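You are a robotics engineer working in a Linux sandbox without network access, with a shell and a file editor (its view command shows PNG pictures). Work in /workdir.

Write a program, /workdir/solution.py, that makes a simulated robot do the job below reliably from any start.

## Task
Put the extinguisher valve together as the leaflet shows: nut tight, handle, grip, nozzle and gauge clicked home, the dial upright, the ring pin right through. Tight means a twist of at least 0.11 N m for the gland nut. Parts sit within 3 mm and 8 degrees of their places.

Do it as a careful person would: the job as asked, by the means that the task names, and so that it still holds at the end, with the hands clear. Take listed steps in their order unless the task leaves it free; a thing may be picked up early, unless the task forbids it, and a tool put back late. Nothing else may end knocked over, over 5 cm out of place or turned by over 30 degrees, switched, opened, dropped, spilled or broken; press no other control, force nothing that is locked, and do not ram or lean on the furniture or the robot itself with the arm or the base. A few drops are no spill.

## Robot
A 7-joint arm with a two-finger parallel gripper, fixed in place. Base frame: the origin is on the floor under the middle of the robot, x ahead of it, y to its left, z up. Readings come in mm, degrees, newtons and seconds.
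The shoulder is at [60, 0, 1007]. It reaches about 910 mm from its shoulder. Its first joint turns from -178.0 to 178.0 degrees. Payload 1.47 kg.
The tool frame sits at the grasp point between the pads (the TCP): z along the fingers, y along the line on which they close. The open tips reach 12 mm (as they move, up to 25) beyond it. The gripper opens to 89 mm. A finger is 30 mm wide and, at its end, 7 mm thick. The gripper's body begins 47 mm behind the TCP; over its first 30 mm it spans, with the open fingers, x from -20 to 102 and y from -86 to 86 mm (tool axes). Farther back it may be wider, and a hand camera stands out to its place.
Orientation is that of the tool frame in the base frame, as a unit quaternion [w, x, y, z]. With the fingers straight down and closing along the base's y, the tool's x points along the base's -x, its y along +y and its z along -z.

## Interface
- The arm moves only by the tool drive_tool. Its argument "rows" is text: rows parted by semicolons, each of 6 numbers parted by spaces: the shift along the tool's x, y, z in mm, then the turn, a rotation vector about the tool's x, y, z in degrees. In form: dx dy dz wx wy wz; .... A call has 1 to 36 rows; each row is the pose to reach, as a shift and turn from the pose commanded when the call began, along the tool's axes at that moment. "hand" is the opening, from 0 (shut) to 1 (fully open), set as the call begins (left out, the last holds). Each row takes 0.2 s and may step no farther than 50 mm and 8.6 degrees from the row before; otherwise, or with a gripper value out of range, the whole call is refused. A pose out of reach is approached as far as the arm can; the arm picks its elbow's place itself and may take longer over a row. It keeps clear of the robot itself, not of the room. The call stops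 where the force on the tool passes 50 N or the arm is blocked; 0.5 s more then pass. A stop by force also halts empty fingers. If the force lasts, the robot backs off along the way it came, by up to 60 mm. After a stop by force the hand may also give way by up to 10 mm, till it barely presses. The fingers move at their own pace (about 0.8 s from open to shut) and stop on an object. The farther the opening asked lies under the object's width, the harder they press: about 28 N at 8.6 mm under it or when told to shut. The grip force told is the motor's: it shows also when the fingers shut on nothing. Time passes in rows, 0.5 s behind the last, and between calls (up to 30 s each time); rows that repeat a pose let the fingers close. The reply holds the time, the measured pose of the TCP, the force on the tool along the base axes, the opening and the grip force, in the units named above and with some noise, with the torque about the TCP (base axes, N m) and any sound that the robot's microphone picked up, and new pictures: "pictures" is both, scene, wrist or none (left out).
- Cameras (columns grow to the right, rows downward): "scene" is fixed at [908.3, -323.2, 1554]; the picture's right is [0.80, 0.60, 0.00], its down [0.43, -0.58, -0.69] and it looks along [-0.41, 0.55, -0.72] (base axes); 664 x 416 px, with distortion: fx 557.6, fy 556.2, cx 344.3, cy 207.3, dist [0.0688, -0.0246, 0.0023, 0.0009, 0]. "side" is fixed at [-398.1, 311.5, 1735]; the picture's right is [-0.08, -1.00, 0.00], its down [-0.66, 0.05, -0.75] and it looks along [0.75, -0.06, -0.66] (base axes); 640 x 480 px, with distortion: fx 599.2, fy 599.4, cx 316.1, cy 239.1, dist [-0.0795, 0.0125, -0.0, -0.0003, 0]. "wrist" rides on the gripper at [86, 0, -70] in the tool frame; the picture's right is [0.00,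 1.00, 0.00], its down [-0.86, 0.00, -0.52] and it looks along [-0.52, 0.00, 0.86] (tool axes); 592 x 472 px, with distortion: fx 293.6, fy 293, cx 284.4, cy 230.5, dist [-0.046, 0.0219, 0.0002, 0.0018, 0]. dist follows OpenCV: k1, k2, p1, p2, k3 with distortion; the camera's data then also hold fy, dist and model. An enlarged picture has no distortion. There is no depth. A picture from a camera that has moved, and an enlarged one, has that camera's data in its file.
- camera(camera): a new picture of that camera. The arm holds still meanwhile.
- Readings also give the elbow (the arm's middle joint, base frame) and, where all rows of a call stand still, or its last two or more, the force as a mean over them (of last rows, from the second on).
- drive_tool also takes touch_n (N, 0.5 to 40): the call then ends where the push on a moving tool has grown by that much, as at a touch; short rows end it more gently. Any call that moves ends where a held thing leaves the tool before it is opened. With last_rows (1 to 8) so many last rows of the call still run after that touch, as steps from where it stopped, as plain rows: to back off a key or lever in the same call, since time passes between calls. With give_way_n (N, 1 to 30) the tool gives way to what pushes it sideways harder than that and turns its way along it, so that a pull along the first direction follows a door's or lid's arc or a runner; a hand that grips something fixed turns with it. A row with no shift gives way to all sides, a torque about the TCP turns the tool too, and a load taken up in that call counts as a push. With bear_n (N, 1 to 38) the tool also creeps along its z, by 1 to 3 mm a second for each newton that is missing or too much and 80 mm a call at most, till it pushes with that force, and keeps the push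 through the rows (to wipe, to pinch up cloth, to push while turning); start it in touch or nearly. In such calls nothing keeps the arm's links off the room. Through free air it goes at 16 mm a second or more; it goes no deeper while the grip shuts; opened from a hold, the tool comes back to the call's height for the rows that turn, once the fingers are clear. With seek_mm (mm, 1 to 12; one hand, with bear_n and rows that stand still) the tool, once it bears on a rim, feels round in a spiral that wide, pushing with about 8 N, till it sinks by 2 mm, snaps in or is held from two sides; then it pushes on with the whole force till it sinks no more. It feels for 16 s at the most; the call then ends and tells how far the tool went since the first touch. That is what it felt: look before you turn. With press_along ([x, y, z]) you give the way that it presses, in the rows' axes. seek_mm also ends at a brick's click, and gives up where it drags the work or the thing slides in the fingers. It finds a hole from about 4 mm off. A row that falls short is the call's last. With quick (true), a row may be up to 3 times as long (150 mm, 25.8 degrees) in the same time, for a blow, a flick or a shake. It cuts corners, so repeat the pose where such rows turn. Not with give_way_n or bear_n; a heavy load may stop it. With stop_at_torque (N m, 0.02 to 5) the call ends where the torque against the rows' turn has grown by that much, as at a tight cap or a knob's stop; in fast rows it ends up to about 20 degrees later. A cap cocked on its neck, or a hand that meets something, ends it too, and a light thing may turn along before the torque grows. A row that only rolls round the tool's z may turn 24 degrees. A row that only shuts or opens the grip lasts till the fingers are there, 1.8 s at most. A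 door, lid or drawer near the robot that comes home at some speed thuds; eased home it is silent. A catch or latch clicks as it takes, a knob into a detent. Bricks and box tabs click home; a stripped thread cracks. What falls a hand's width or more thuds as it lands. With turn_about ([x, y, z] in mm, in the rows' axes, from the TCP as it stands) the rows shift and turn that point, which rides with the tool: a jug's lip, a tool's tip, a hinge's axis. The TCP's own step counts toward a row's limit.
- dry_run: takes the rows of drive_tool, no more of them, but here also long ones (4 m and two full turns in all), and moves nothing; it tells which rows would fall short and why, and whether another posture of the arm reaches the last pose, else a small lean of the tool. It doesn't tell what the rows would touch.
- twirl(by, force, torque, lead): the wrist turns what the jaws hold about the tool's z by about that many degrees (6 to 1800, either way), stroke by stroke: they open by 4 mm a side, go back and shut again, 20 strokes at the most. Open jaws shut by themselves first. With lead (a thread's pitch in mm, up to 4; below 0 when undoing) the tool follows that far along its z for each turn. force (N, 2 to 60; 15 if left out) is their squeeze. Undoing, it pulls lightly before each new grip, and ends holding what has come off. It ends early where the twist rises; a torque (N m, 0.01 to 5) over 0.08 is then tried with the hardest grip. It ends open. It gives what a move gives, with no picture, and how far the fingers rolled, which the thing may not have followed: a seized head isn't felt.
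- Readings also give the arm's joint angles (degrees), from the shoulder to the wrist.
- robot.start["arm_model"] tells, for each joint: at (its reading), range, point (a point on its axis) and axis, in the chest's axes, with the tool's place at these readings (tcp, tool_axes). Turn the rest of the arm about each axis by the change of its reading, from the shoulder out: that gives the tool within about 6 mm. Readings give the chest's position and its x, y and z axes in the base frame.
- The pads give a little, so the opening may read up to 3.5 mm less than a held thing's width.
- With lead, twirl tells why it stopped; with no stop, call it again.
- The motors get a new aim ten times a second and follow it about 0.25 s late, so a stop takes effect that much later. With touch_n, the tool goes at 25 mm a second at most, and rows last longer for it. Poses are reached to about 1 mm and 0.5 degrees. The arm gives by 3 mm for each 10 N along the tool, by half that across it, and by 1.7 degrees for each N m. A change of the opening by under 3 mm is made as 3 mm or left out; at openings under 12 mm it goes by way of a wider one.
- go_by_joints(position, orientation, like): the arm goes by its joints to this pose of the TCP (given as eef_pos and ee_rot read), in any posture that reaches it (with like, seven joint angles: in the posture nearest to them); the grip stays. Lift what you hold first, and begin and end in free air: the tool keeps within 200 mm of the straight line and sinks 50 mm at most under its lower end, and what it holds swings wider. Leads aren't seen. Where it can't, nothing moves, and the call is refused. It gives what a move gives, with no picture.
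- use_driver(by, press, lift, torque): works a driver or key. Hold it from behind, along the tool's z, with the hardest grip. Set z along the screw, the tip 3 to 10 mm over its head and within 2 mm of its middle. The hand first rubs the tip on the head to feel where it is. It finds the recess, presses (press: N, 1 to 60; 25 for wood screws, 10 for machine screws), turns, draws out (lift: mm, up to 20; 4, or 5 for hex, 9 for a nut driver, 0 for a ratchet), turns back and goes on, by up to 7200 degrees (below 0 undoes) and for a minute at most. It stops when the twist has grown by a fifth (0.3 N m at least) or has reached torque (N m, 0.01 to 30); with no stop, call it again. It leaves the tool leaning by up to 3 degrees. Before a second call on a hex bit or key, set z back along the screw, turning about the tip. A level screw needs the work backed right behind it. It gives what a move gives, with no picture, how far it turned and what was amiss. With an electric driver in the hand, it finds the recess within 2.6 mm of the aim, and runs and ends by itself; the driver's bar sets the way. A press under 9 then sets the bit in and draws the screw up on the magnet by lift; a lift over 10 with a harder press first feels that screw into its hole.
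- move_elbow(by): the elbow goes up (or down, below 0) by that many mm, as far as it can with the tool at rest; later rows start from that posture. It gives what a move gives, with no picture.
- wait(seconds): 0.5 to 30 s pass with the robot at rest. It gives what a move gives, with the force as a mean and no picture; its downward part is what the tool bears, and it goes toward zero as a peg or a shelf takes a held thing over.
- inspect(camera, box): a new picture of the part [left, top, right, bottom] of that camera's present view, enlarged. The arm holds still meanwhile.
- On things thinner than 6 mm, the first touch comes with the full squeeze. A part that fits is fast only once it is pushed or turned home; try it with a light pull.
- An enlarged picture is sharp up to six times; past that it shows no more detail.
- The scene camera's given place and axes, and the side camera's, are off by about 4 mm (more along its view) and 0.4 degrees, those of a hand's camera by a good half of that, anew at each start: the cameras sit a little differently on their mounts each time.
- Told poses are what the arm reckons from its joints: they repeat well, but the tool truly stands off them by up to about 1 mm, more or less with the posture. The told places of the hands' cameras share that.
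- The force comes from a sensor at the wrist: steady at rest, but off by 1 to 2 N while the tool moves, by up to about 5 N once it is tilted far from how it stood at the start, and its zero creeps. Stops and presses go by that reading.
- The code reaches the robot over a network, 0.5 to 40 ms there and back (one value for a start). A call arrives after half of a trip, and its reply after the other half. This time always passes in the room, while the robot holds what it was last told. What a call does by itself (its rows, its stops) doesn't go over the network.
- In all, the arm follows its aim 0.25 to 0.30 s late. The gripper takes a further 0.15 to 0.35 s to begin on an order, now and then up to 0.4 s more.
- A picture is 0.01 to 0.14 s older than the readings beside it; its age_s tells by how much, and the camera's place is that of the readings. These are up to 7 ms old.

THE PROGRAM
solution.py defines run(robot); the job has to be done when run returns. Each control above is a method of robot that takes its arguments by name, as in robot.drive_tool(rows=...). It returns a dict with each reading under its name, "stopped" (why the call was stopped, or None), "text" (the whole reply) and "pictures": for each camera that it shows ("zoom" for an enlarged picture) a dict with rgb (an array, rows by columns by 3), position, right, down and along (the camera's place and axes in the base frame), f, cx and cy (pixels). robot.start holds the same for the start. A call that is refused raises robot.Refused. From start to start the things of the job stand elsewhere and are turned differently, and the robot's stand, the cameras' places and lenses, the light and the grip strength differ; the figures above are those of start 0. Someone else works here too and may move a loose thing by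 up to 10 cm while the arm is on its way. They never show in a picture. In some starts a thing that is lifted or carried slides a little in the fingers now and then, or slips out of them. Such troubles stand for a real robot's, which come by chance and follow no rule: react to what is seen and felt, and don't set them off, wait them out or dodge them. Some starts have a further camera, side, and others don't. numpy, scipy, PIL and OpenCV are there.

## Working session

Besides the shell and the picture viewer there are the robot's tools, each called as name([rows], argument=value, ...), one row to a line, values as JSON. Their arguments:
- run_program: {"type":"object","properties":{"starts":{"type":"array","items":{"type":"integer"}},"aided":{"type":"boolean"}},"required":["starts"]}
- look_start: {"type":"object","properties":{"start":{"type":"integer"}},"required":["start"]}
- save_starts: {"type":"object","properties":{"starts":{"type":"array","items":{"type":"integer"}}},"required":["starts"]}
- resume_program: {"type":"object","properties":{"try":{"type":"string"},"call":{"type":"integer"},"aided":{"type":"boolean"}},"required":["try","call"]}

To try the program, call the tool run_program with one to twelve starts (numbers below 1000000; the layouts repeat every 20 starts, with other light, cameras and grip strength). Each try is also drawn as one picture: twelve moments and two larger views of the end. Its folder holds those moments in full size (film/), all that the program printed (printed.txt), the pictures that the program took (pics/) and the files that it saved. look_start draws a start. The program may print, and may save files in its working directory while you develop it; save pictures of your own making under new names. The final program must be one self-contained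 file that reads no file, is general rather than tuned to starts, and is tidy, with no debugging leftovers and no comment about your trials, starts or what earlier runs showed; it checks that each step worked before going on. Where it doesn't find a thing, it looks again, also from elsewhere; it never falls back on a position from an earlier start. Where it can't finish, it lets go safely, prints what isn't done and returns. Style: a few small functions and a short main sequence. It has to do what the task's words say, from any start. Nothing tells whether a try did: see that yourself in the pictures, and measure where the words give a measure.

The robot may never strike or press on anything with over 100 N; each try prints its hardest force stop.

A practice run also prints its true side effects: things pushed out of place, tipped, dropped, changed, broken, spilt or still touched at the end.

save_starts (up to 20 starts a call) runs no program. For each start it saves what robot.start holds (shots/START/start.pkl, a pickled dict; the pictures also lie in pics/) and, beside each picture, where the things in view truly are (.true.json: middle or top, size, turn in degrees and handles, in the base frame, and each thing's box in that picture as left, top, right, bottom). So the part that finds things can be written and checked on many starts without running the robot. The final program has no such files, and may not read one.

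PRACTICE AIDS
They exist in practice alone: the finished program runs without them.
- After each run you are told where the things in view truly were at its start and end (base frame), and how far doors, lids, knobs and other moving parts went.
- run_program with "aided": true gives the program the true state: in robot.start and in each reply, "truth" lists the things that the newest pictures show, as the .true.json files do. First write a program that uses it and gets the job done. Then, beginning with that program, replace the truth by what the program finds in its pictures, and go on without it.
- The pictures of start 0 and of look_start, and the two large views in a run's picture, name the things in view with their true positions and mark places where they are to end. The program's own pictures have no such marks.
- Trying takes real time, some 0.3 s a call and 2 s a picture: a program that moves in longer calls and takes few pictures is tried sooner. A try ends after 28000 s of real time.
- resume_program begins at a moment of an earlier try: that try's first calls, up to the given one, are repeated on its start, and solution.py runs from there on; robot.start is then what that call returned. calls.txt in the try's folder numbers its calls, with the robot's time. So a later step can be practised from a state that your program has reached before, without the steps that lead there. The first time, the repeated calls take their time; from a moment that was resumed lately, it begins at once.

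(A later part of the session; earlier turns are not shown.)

run_program(starts=[151,147,144], aided=true)

```text
start 151: the program ran to its end; ended at 942 s after 501 calls; force stops 1, the hardest at 50 N; side effects: none; picture: runs/061_start151/film.png
truly, at the start (base frame, mm): valve spring middle [520.0, 323.0, 762.0], turned -112.0 degrees; valve stem middle [434.0, 205.0, 772.0], turned -11.0 degrees; ring pin middle [536.0, 198.0, 791.0], turned -45.0 degrees; gland nut middle [302.0, 182.0, 758.0], turned -157.0 degrees; carrying handle middle [317.0, 426.0, 769.0], turned 70.0 degrees; squeeze grip middle [247.0, 303.0, 758.0], turned 132.0 degrees; pressure gauge middle [585.0, 231.0, 762.0], turned -47.0 degrees; nozzle middle [549.0, 47.0, 759.0], turned -92.0 degrees
truly, at the end (base frame, mm): valve spring middle [405.0, 284.0, 826.0], turned 17.0 degrees; valve stem middle [405.0, 285.0, 851.0], turned -145.0 degrees; ring pin middle [388.0, 285.0, 870.0], turned -45.0 degrees; gland nut middle [404.0, 284.0, 848.0], turned -122.0 degrees; carrying handle middle [382.0, 307.0, 855.0], turned -45.0 degrees; squeeze grip middle [383.0, 305.0, 882.0], turned -45.0 degrees; pressure gauge middle [382.0, 262.0, 811.0], turned -45.0 degrees; nozzle middle [439.0, 249.0, 811.0], turned 43.0 degrees
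the spring was not gripped properly; trying again

start 147: the program ran to its end; ended at 907 s after 456 calls; force stops 0; side effects: none; picture: runs/061_start147/film.png
truly, at the start (base frame, mm): valve spring middle [684.0, 73.0, 762.0], turned -56.0 degrees; valve stem middle [567.0, -89.0, 772.0], turned 57.0 degrees; ring pin middle [543.0, 144.0, 791.0], turned -54.0 degrees; gland nut middle [392.0, 144.0, 758.0], turned -129.0 degrees; carrying handle middle [370.0, 377.0, 769.0], turned 95.0 degrees; squeeze grip middle [252.0, 306.0, 758.0], turned 2.0 degrees; pressure gauge middle [630.0, 219.0, 762.0], turned 129.0 degrees; nozzle middle [550.0, 22.0, 759.0], turned -57.0 degrees; leaflet middle [623.0, 449.0, 883.0], turned -50.0 degrees; valve parts holder middle [510.0, 83.0, 762.0], turned -54.0 degrees
truly, at the end (base frame, mm): valve spring middle [440.0, 249.0, 826.0], turned -7.0 degrees; valve stem middle [440.0, 249.0, 851.0], turned 103.0 degrees; ring pin middle [423.0, 250.0, 870.0], turned -44.0 degrees; gland nut middle [440.0, 249.0, 848.0], turned -110.0 degrees; carrying handle middle [417.0, 272.0, 855.0], turned -45.0 degrees; squeeze grip middle [419.0, 270.0, 882.0], turned -45.0 degrees; pressure gauge middle [417.0, 226.0, 811.0], turned -45.0 degrees; nozzle middle [474.0, 215.0, 811.0], turned -135.0 degrees; leaflet middle [623.0, 449.0, 883.0], turned -50.0 degrees; valve parts holder middle [510.0, 83.0, 763.0], turned -54.0 degrees

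start 144: the program ran to its end; ended at 809 s after 433 calls; force stops 0; side effects: none; picture: runs/061_start144/film.png
truly, at the start (base frame, mm): valve spring middle [645.0, -178.0, 762.0], turned 61.0 degrees; valve stem middle [464.0, -183.0, 772.0], turned -22.0 degrees; ring pin middle [575.0, -297.0, 791.0], turned -90.0 degrees; gland nut middle [512.0, -234.0, 758.0], turned 166.0 degrees; carrying handle middle [673.0, -49.0, 769.0], turned 160.0 degrees; squeeze grip middle [517.0, 16.0, 758.0], turned -37.0 degrees; pressure gauge middle [741.0, -469.0, 762.0], turned -30.0 degrees; nozzle middle [548.0, -443.0, 759.0], turned 61.0 degrees; valve parts holder middle [513.0, -328.0, 762.0], turned -90.0 degrees; tap bonnet middle [567.0, -545.0, 759.0], turned 90.0 degrees
truly, at the end (base frame, mm): valve spring middle [587.0, -184.0, 826.0], turned 41.0 degrees; valve stem middle [587.0, -184.0, 851.0], turned -7.0 degrees; ring pin middle [576.0, -173.0, 870.0], turned -89.0 degrees; gland nut middle [587.0, -185.0, 848.0], turned 169.0 degrees; carrying handle middle [587.0, -152.0, 855.0], turned -90.0 degrees; squeeze grip middle [587.0, -155.0, 882.0], turned -90.0 degrees; pressure gauge middle [555.0, -185.0, 811.0], turned -90.0 degrees; nozzle middle [587.0, -233.0, 811.0], turned -180.0 degrees; valve parts holder middle [513.0, -328.0, 763.0], turned -90.0 degrees; tap bonnet middle [567.0, -545.0, 759.0], turned 90.0 degrees
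```

```bash
cd /workdir; cp dev/final_v6.txt solution.py; L=runs/061_start151/log.txt; n=$(grep -n -m1 "50 N" $L | cut -d: -f1); sed -n "$((n-16)),$((n+6))p" $L | cut -c1-190; for s in 151 147 144; do echo == $s; grep -E "dial|PLAN gauge|gauge p" runs/061_start$s/log.txt | cut -c1-150; done
```

```text
    459 [go_by] t=871.9 r=892 [ 85.8  17.8 165.9] w 9.9 F [ 0.6  0.4 -0.1] | [53. -1. 60.] 92/40.0   
    460 [go_by] t=873.5 r=893 [125.2   5.4 139.1] w 9.9 F [ 0.5  0.5 -0.6] | [53. -1. 60.] 92/40.0   
    461 [drive] t=877.0 r=895 [124.1   4.2  64.5] w 9.9 F [ 0.6  0.4 -0.2] | [53. -1. 60.] 92/40.0   
    462 [drive] t=877.9 r=895 [124.1   4.2  64.7] w 9.6 F [ 0.6  0.5 -0.3] | [53. -1. 60.] 92/40.0   
    463 [drive] t=878.8 r=896 [124.5   4.9  64.5] w 9.9 F [ 0.6  0.3 -0.2] | [53. -1. 60.] 92/40.0   
    464 [drive] t=881.0 r=897 [109.    4.2  64.7] w 9.6 F [ 1.6  0.4 -0.1] | [53. -1. 60.] 92/40.0  stopped in row 8: the force on the tool changed by as much a 
  tips at 4.4  call 464
    465 [drive] t=882.1 r=899 [108.8   3.9  64.8] w 9.6 F [ 4.1  0.3 -0.5] | [53. -1. 60.] 92/40.0   
    466 [drive] t=883.2 r=900 [108.7   4.2  64.8] w 9.6 F [ 8.2 -0.3 -0.5] | [53. -1. 60.] 92/40.0   
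    467 [drive] t=884.3 r=901 [108.8   3.6  64.7] w 9.6 F [12.2  0.7 -0.6] | [53. -1. 60.] 92/40.0   
    468 [drive] t=885.5 r=902 [108.6   3.8  64.6] w 9.6 F [14.6 -0.6 -0.6] | [53. -1. 60.] 92/40.0   
    469 [drive] t=886.6 r=903 [108.6   3.8  64.7] w 9.6 F [19.1 -0.5 -0.5] | [53. -1. 60.] 92/40.0   
    470 [drive] t=887.7 r=904 [108.5   3.4  64.9] w 9.6 F [22.4 -0.6 -0.8] | [53. -1. 60.] 92/39.0   
    471 [drive] t=888.8 r=905 [108.3   3.8  65. ] w 9.6 F [26.2 -1.2 -0.3] | [53. -1. 60.] 92/40.0   
    472 [drive] t=889.9 r=907 [108.1   3.5  64.6] w 9.9 F [29.5 -1.7 -0.2] | [53. -1. 60.] 92/39.0   
    473 [drive] t=891.1 r=908 [107.4   2.9  65. ] w 9.9 F [32.2 -1.7 -0.5] | [52. -2. 60.] 92/38.0   
    474 [drive] t=892.0 r=909 [104.7   4.8  66.4] w 9.6 F [37.   2.9  6. ] | [49. -1. 61.] 91/43.0 snap stopped in row 3: the force on the tool passed its limit at  [('stops so far', '1, the
    475 [drive] t=892.7 r=909 [104.7   4.6  65.9] w 9.9 F [3.5 1.5 1.1] | [49. -1. 61.] 91/43.0   [('stops so far', '1, the hardest at 50 N')]
    476 [drive] t=893.9 r=910 [118.4   3.7  64.6] w 9.6 F [ 0.6  0.6 -0.3] | [49. -1. 61.] 91/43.0   [('stops so far', '1, the hardest at 50 N')]
    477 [drive] t=895.5 r=912 [119.2   3.6 180.3] w 9.9 F [ 0.6  0.6 -0.4] | [49. -1. 61.] 91/43.0   [('stops so far', '1, the hardest at 50 N')]
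    478 [go_by] t=897.2 r=913 [ 35.7  26.1 228.7] w 9.9 F [ 0.2  0.4 -0.6] | [49. -1. 61.] 91/43.0   [('stops so far', '1, the hardest at 50 N')]
    479 [go_by] t=899.0 r=914 [ 57.  -85.5 179.7] w 9.9 F [-0.  -0.  -0.3] | [49. -1. 61.] 91/43.0   [('stops so far', '1, the hardest at 50 N')]
    480 [drive] t=899.8 r=915 [ 56.5 -85.3 154.2] w 9.6 F [-0.1  0.3 -0.7] | [49. -1. 61.] 91/43.0   [('stops so far', '1, the hardest at 50 N')]
== 151
  dial -2.5 (1.00)  call 343
PLAN gauge rest 0 SEAT 4.4 w 30 tilts [51, 78] at [165.  90.  12.] call 343
  pregrasp gauge p82 0.99 moved [-0.7 -0.1 -0.1] turn [ 0. -0. -0.] err [ 0.8  0.4 -0.7] tilt 0/0
  inhand gauge p83 0.72 moved [ 0.5 -0.  -0.3] turn [-0.  -0.1 -0. ] err [ 0.9 -0.7  0.2] tilt 91/90
  dial -1.1 (1.00)  call 359
  dial 0.1 (1.00)  call 378
  final gauge p85 0.91 moved [-0.  -1.1 -0.2] turn [ 0.8 -0.5  0.1] err [-0.  -0.4  0.9] tilt 90/91
  dial -0.0 (1.00) clicked call 401
  final gauge p87 0.93 moved [-0.1 -0.1  0.2] turn [ 0.3  0.1 -0.1] err [0.  0.  0.4] tilt 90/90
  dial -0.1 (1.00) clicked call 498
  final gauge p101 0.94 moved [-0.  -0.2  0.4] turn [ 0.4 -0.1 -0.1] err [-0.   0.1  0.3] tilt 90/90
== 147
  dial 5.2 (1.00)  call 295
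PLAN gauge rest 0 SEAT 2.8 w 30 tilts [37, 72] at [156. 113.  12.] call 295
  pregrasp gauge p65 0.96 moved [0. 0. 0.] turn [-0.  0. -0.] err [ 0.2 -0.2 -0.8] tilt 0/0
  inhand gauge p66 0.88 moved [ 0.1 -0.4 -0. ] turn [ 0.1 -0.1 -0. ] err [0.4 0.6 0.5] tilt 90/90
  dial -0.1 (1.00)  call 312
  dial 0.5 (0.98)  call 331
  final gauge p68 0.89 moved [-0.  -1.2 -0.2] turn [ 0.5 -0.   0.5] err [ 0.  -0.2  0.9] tilt 90/91
  dial -0.1 (0.98) clicked call 354
  final gauge p70 0.88 moved [-0.  -0.   0.2] turn [ 0.5 -0.1 -0.1] err [ 0.  -1.3  0.5] tilt 90/90
  dial 0.3 (1.00) clicked call 454
  final gauge p86 0.88 moved [-0.  -0.1  0.2] turn [ 0.4 -0.1  0.3] err [ 0.  -1.3  0.4] tilt 90/90
== 144
  dial -1.9 (1.00)  call 294
PLAN gauge rest 0 SEAT 4.0 w 30 tilts [44, 69] at [284. 152.  12.] call 294
  pregrasp gauge p65 0.97 moved [ 0.1 -0.   0. ] turn [-0. -0. -0.] err [ 0.4 -0.4 -0.6] tilt 0/0
  inhand gauge p66 0.84 moved [-0.1 -0.3 -0.1] turn [-0. -0.  0.] err [ 0.2  0.5 -0. ] tilt 89/90
  dial 0.6 (0.97)  call 310
  dial 0.5 (1.00)  call 327
  final gauge p68 0.91 moved [-0.1 -1.2 -0.3] turn [ 0.5 -0.1  0.6] err [ 0.1 -0.9  0.8] tilt 90/90
  dial 0.2 (1.00) clicked call 354
  final gauge p70 0.89 moved [-0.1 -0.   0.1] turn [ 0.4 -0.   0.1] err [ 0.1 -1.   0.4] tilt 90/90
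  dial 0.0 (1.00) clicked call 432
  final gauge p82 0.89 moved [-0.1  0.   0. ] turn [ 0.  -0.3  0.1] err [ 0.1 -1.1  0.5] tilt 90/90
```

```bash
cd /workdir; cmp solution.py dev/final_v6.txt && echo same; python3 -m py_compile solution.py && echo compiles; sed -n 1,24p solution.py; grep -n -i -E "truth|pickle|open\(|imwrite|debug|TODO|/workdir|earlier run|start [0-9]" solution.py | cut -c1-150; echo "--prints"; grep -n "print(" solution.py | cut -c1-150; awk 'length>120' solution.py | wc -l
```

```text
same
compiles
"""Assemble the extinguisher valve in the leaflet's order.

Every thing is a small solid model, found by matching its edges in pictures of the wrist camera.
Grasps are chosen by checking the hand against those models and against the arm's reach.
Lengths are in mm, angles in degrees, poses are 4 x 4 matrices in the robot's base frame.
"""
from contextlib import suppress
from copy import copy
from dataclasses import dataclass, replace
from functools import cached_property, lru_cache
from itertools import chain, product

import cv2
import numpy as np
from scipy.linalg import block_diag
from scipy.optimize import linear_sum_assignment
from scipy.spatial import ConvexHull
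from scipy.spatial.transform import Rotation

X, Y, Z = np.eye(3)
SAME = np.eye(4)
COLOURS = ("blue", "red", "green", "gold", "dark", "bright", "wood")


--prints
1837:            print(f"{trouble}; trying again")
1861:        print(f"Stopped: {trouble}. Not done: {', '.join(p.name for p in cell.parts if not p.home)}.")
0
```

run_program(starts=[155,156,157,158,159,173])

```text
start 155: the program ran to its end; ended at 914 s after 464 calls; force stops 0; side effects: none; picture: runs/062_start155/film.png
truly, at the start (base frame, mm): valve spring middle [332.0, 270.0, 762.0], turned 122.0 degrees; valve stem middle [725.0, 163.0, 772.0], turned -20.0 degrees; ring pin middle [624.0, 120.0, 791.0], turned -26.0 degrees; gland nut middle [490.0, 146.0, 758.0], turned -161.0 degrees; carrying handle middle [455.0, 379.0, 769.0], turned 127.0 degrees; squeeze grip middle [356.0, 325.0, 758.0], turned 135.0 degrees; pressure gauge middle [650.0, 253.0, 762.0], turned -7.0 degrees; nozzle middle [685.0, 21.0, 759.0], turned -53.0 degrees; valve parts holder middle [625.0, 50.0, 762.0], turned -26.0 degrees
truly, at the end (base frame, mm): valve spring middle [511.0, 249.0, 826.0], turned -18.0 degrees; valve stem middle [511.0, 249.0, 851.0], turned -5.0 degrees; ring pin middle [494.0, 250.0, 870.0], turned 135.0 degrees; gland nut middle [511.0, 249.0, 848.0], turned -132.0 degrees; carrying handle middle [488.0, 272.0, 855.0], turned -45.0 degrees; squeeze grip middle [489.0, 270.0, 882.0], turned -44.0 degrees; pressure gauge middle [488.0, 226.0, 811.0], turned -45.0 degrees; nozzle middle [545.0, 214.0, 811.0], turned -133.0 degrees; valve parts holder middle [625.0, 50.0, 763.0], turned -26.0 degrees

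start 156: the program ran to its end; ended at 943 s after 496 calls; force stops 0; side effects: none; picture: runs/062_start156/film.png
truly, at the start (base frame, mm): valve spring middle [21.0, 528.0, 762.0], turned -62.0 degrees; valve stem middle [244.0, 433.0, 772.0], turned 6.0 degrees; ring pin middle [288.0, 635.0, 791.0], turned -7.0 degrees; gland nut middle [296.0, 426.0, 758.0], turned -119.0 degrees; carrying handle middle [156.0, 645.0, 769.0], turned -167.0 degrees; squeeze grip middle [167.0, 435.0, 758.0], turned -133.0 degrees; pressure gauge middle [426.0, 669.0, 762.0], turned -132.0 degrees; nozzle middle [415.0, 518.0, 759.0], turned -158.0 degrees; leaflet middle [93.0, 804.0, 883.0], turned -3.0 degrees
truly, at the end (base frame, mm): valve spring middle [135.0, 538.0, 826.0], turned -71.0 degrees; valve stem middle [135.0, 537.0, 851.0], turned 23.0 degrees; ring pin middle [123.0, 526.0, 870.0], turned 179.0 degrees; gland nut middle [135.0, 537.0, 848.0], turned -89.0 degrees; carrying handle middle [103.0, 537.0, 855.0], turned 0.0 degrees; squeeze grip middle [105.0, 537.0, 882.0], turned 0.0 degrees; pressure gauge middle [135.0, 505.0, 811.0], turned 0.0 degrees; nozzle middle [184.0, 537.0, 811.0], turned -90.0 degrees; leaflet middle [93.0, 804.0, 883.0], turned -3.0 degrees

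start 157: the program ran to its end; ended at 948 s after 511 calls; force stops 0; side effects: none; picture: runs/062_start157/film.png
truly, at the start (base frame, mm): valve spring middle [453.0, 82.0, 762.0], turned 151.0 degrees; valve stem middle [409.0, 130.0, 772.0], turned -122.0 degrees; ring pin middle [665.0, 147.0, 791.0], turned -63.0 degrees; gland nut middle [371.0, 185.0, 758.0], turned -8.0 degrees; carrying handle middle [403.0, 378.0, 769.0], turned 99.0 degrees; squeeze grip middle [293.0, 293.0, 758.0], turned -170.0 degrees; pressure gauge middle [684.0, 20.0, 762.0], turned -137.0 degrees; nozzle middle [627.0, 11.0, 759.0], turned -88.0 degrees
truly, at the end (base frame, mm): valve spring middle [475.0, 213.0, 826.0], turned 162.0 degrees; valve stem middle [475.0, 214.0, 851.0], turned -62.0 degrees; ring pin middle [459.0, 214.0, 870.0], turned -45.0 degrees; gland nut middle [475.0, 214.0, 848.0], turned -6.0 degrees; carrying handle middle [452.0, 236.0, 855.0], turned -45.0 degrees; squeeze grip middle [454.0, 235.0, 882.0], turned -45.0 degrees; pressure gauge middle [453.0, 191.0, 811.0], turned -45.0 degrees; nozzle middle [509.0, 179.0, 811.0], turned -137.0 degrees

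start 158: the program ran to its end; ended at 910 s after 458 calls; force stops 0; side effects: none; picture: runs/062_start158/film.png
truly, at the start (base frame, mm): valve spring middle [355.0, -175.0, 762.0], turned -48.0 degrees; valve stem middle [353.0, -266.0, 772.0], turned -156.0 degrees; ring pin middle [446.0, -407.0, 791.0], turned -101.0 degrees; gland nut middle [305.0, -223.0, 758.0], turned 161.0 degrees; carrying handle middle [512.0, -134.0, 769.0], turned 104.0 degrees; squeeze grip middle [372.0, -67.0, 758.0], turned 164.0 degrees; pressure gauge middle [439.0, -539.0, 762.0], turned -86.0 degrees; nozzle middle [373.0, -455.0, 786.0], turned 79.0 degrees; leaflet middle [686.0, -284.0, 883.0], turned -95.0 degrees; valve parts holder middle [379.0, -425.0, 762.0], turned -101.0 degrees
truly, at the end (base frame, mm): valve spring middle [438.0, -235.0, 826.0], turned -39.0 degrees; valve stem middle [437.0, -234.0, 851.0], turned -128.0 degrees; ring pin middle [426.0, -223.0, 870.0], turned -89.0 degrees; gland nut middle [437.0, -235.0, 848.0], turned 171.0 degrees; carrying handle middle [437.0, -202.0, 855.0], turned -90.0 degrees; squeeze grip middle [437.0, -205.0, 882.0], turned -90.0 degrees; pressure gauge middle [405.0, -235.0, 811.0], turned -90.0 degrees; nozzle middle [437.0, -283.0, 811.0], turned -180.0 degrees; leaflet middle [686.0, -284.0, 883.0], turned -95.0 degrees; valve parts holder middle [379.0, -425.0, 762.0], turned -101.0 degrees
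the gland nut is no longer where it was; trying again

start 159: the program ran to its end; ended at 788 s after 408 calls; force stops 0; side effects: none; picture: runs/062_start159/film.png
truly, at the start (base frame, mm): valve spring middle [725.0, 82.0, 762.0], turned -20.0 degrees; valve stem middle [489.0, 191.0, 772.0], turned 157.0 degrees; ring pin middle [649.0, 209.0, 791.0], turned -56.0 degrees; gland nut middle [411.0, 230.0, 758.0], turned -20.0 degrees; carrying handle middle [467.0, 460.0, 769.0], turned 70.0 degrees; squeeze grip middle [347.0, 324.0, 758.0], turned 149.0 degrees; pressure gauge middle [753.0, 249.0, 762.0], turned 170.0 degrees; nozzle middle [632.0, 123.0, 786.0], turned 124.0 degrees
truly, at the end (base frame, mm): valve spring middle [546.0, 284.0, 826.0], turned -22.0 degrees; valve stem middle [546.0, 284.0, 851.0], turned 158.0 degrees; ring pin middle [530.0, 285.0, 870.0], turned -45.0 degrees; gland nut middle [546.0, 284.0, 848.0], turned 131.0 degrees; carrying handle middle [523.0, 307.0, 855.0], turned -45.0 degrees; squeeze grip middle [525.0, 305.0, 882.0], turned -45.0 degrees; pressure gauge middle [523.0, 262.0, 811.0], turned -45.0 degrees; nozzle middle [580.0, 250.0, 811.0], turned 57.0 degrees

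start 173: the program ran to its end; ended at 1072 s after 540 calls; force stops 0; side effects: none; picture: runs/062_start173/film.png
truly, at the start (base frame, mm): valve spring middle [581.0, 83.0, 762.0], turned 171.0 degrees; valve stem middle [607.0, 130.0, 772.0], turned -45.0 degrees; ring pin middle [737.0, 158.0, 791.0], turned -38.0 degrees; gland nut middle [393.0, 197.0, 758.0], turned -26.0 degrees; carrying handle middle [485.0, 372.0, 769.0], turned -43.0 degrees; squeeze grip middle [353.0, 327.0, 758.0], turned -147.0 degrees; pressure gauge middle [812.0, 74.0, 765.0], turned 60.0 degrees; nozzle middle [782.0, 42.0, 759.0], turned 99.0 degrees; valve parts holder middle [723.0, 90.0, 762.0], turned -38.0 degrees
truly, at the end (base frame, mm): valve spring middle [582.0, 249.0, 826.0], turned -172.0 degrees; valve stem middle [581.0, 249.0, 851.0], turned -30.0 degrees; ring pin middle [565.0, 250.0, 870.0], turned 135.0 degrees; gland nut middle [581.0, 249.0, 848.0], turned 9.0 degrees; carrying handle middle [558.0, 272.0, 855.0], turned -45.0 degrees; squeeze grip middle [560.0, 270.0, 882.0], turned -45.0 degrees; pressure gauge middle [559.0, 226.0, 811.0], turned -45.0 degrees; nozzle middle [616.0, 215.0, 811.0], turned -132.0 degrees; valve parts holder middle [723.0, 90.0, 763.0], turned -38.0 degrees
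```

```bash
cd /workdir; dev/py dev/ends.py 62; echo; for d in runs/062_*; do echo -n "$(grep -c twirl $d/calls.txt) "; done; echo; cat runs/059_*/printed.txt runs/060_*/printed.txt runs/062_*/printed.txt | sort | uniq -c; cmp solution.py dev/final_v6.txt && cmp solution.py runs/062_start173/solution.py && echo "solution.py is the file that was tried"
```

```text
155 dial -0.6 (1.00) view 48 roll -0.6; 156 dial 0.8 (1.00) view 49 roll 0.8; 157 dial 2.1 (0.95) view 48 roll 2.1; 158 dial -1.4 (1.00) view 39 roll -1.4; 159 dial -1.2 (0.99) view 50 roll -1.2; 173 dial -1.0 (1.00) view 47 roll -1.0; 
2 2 2 2 2 2 
      1 the gland nut is no longer where it was; trying again
      1 the grip slipped out of the fingers; trying again
      1 the handle is no longer where it was; trying again
      1 the handle slipped out of the fingers; trying again
      2 the nozzle slipped out of the fingers; trying again
      1 the ring pin has slid too far in the fingers; trying again
      1 the ring pin slipped out of the fingers; trying again
      2 the spring is no longer where it was; trying again
solution.py is the file that was tried
```

View /workdir/v/ends.png

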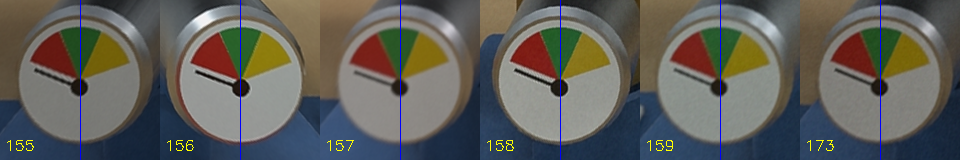

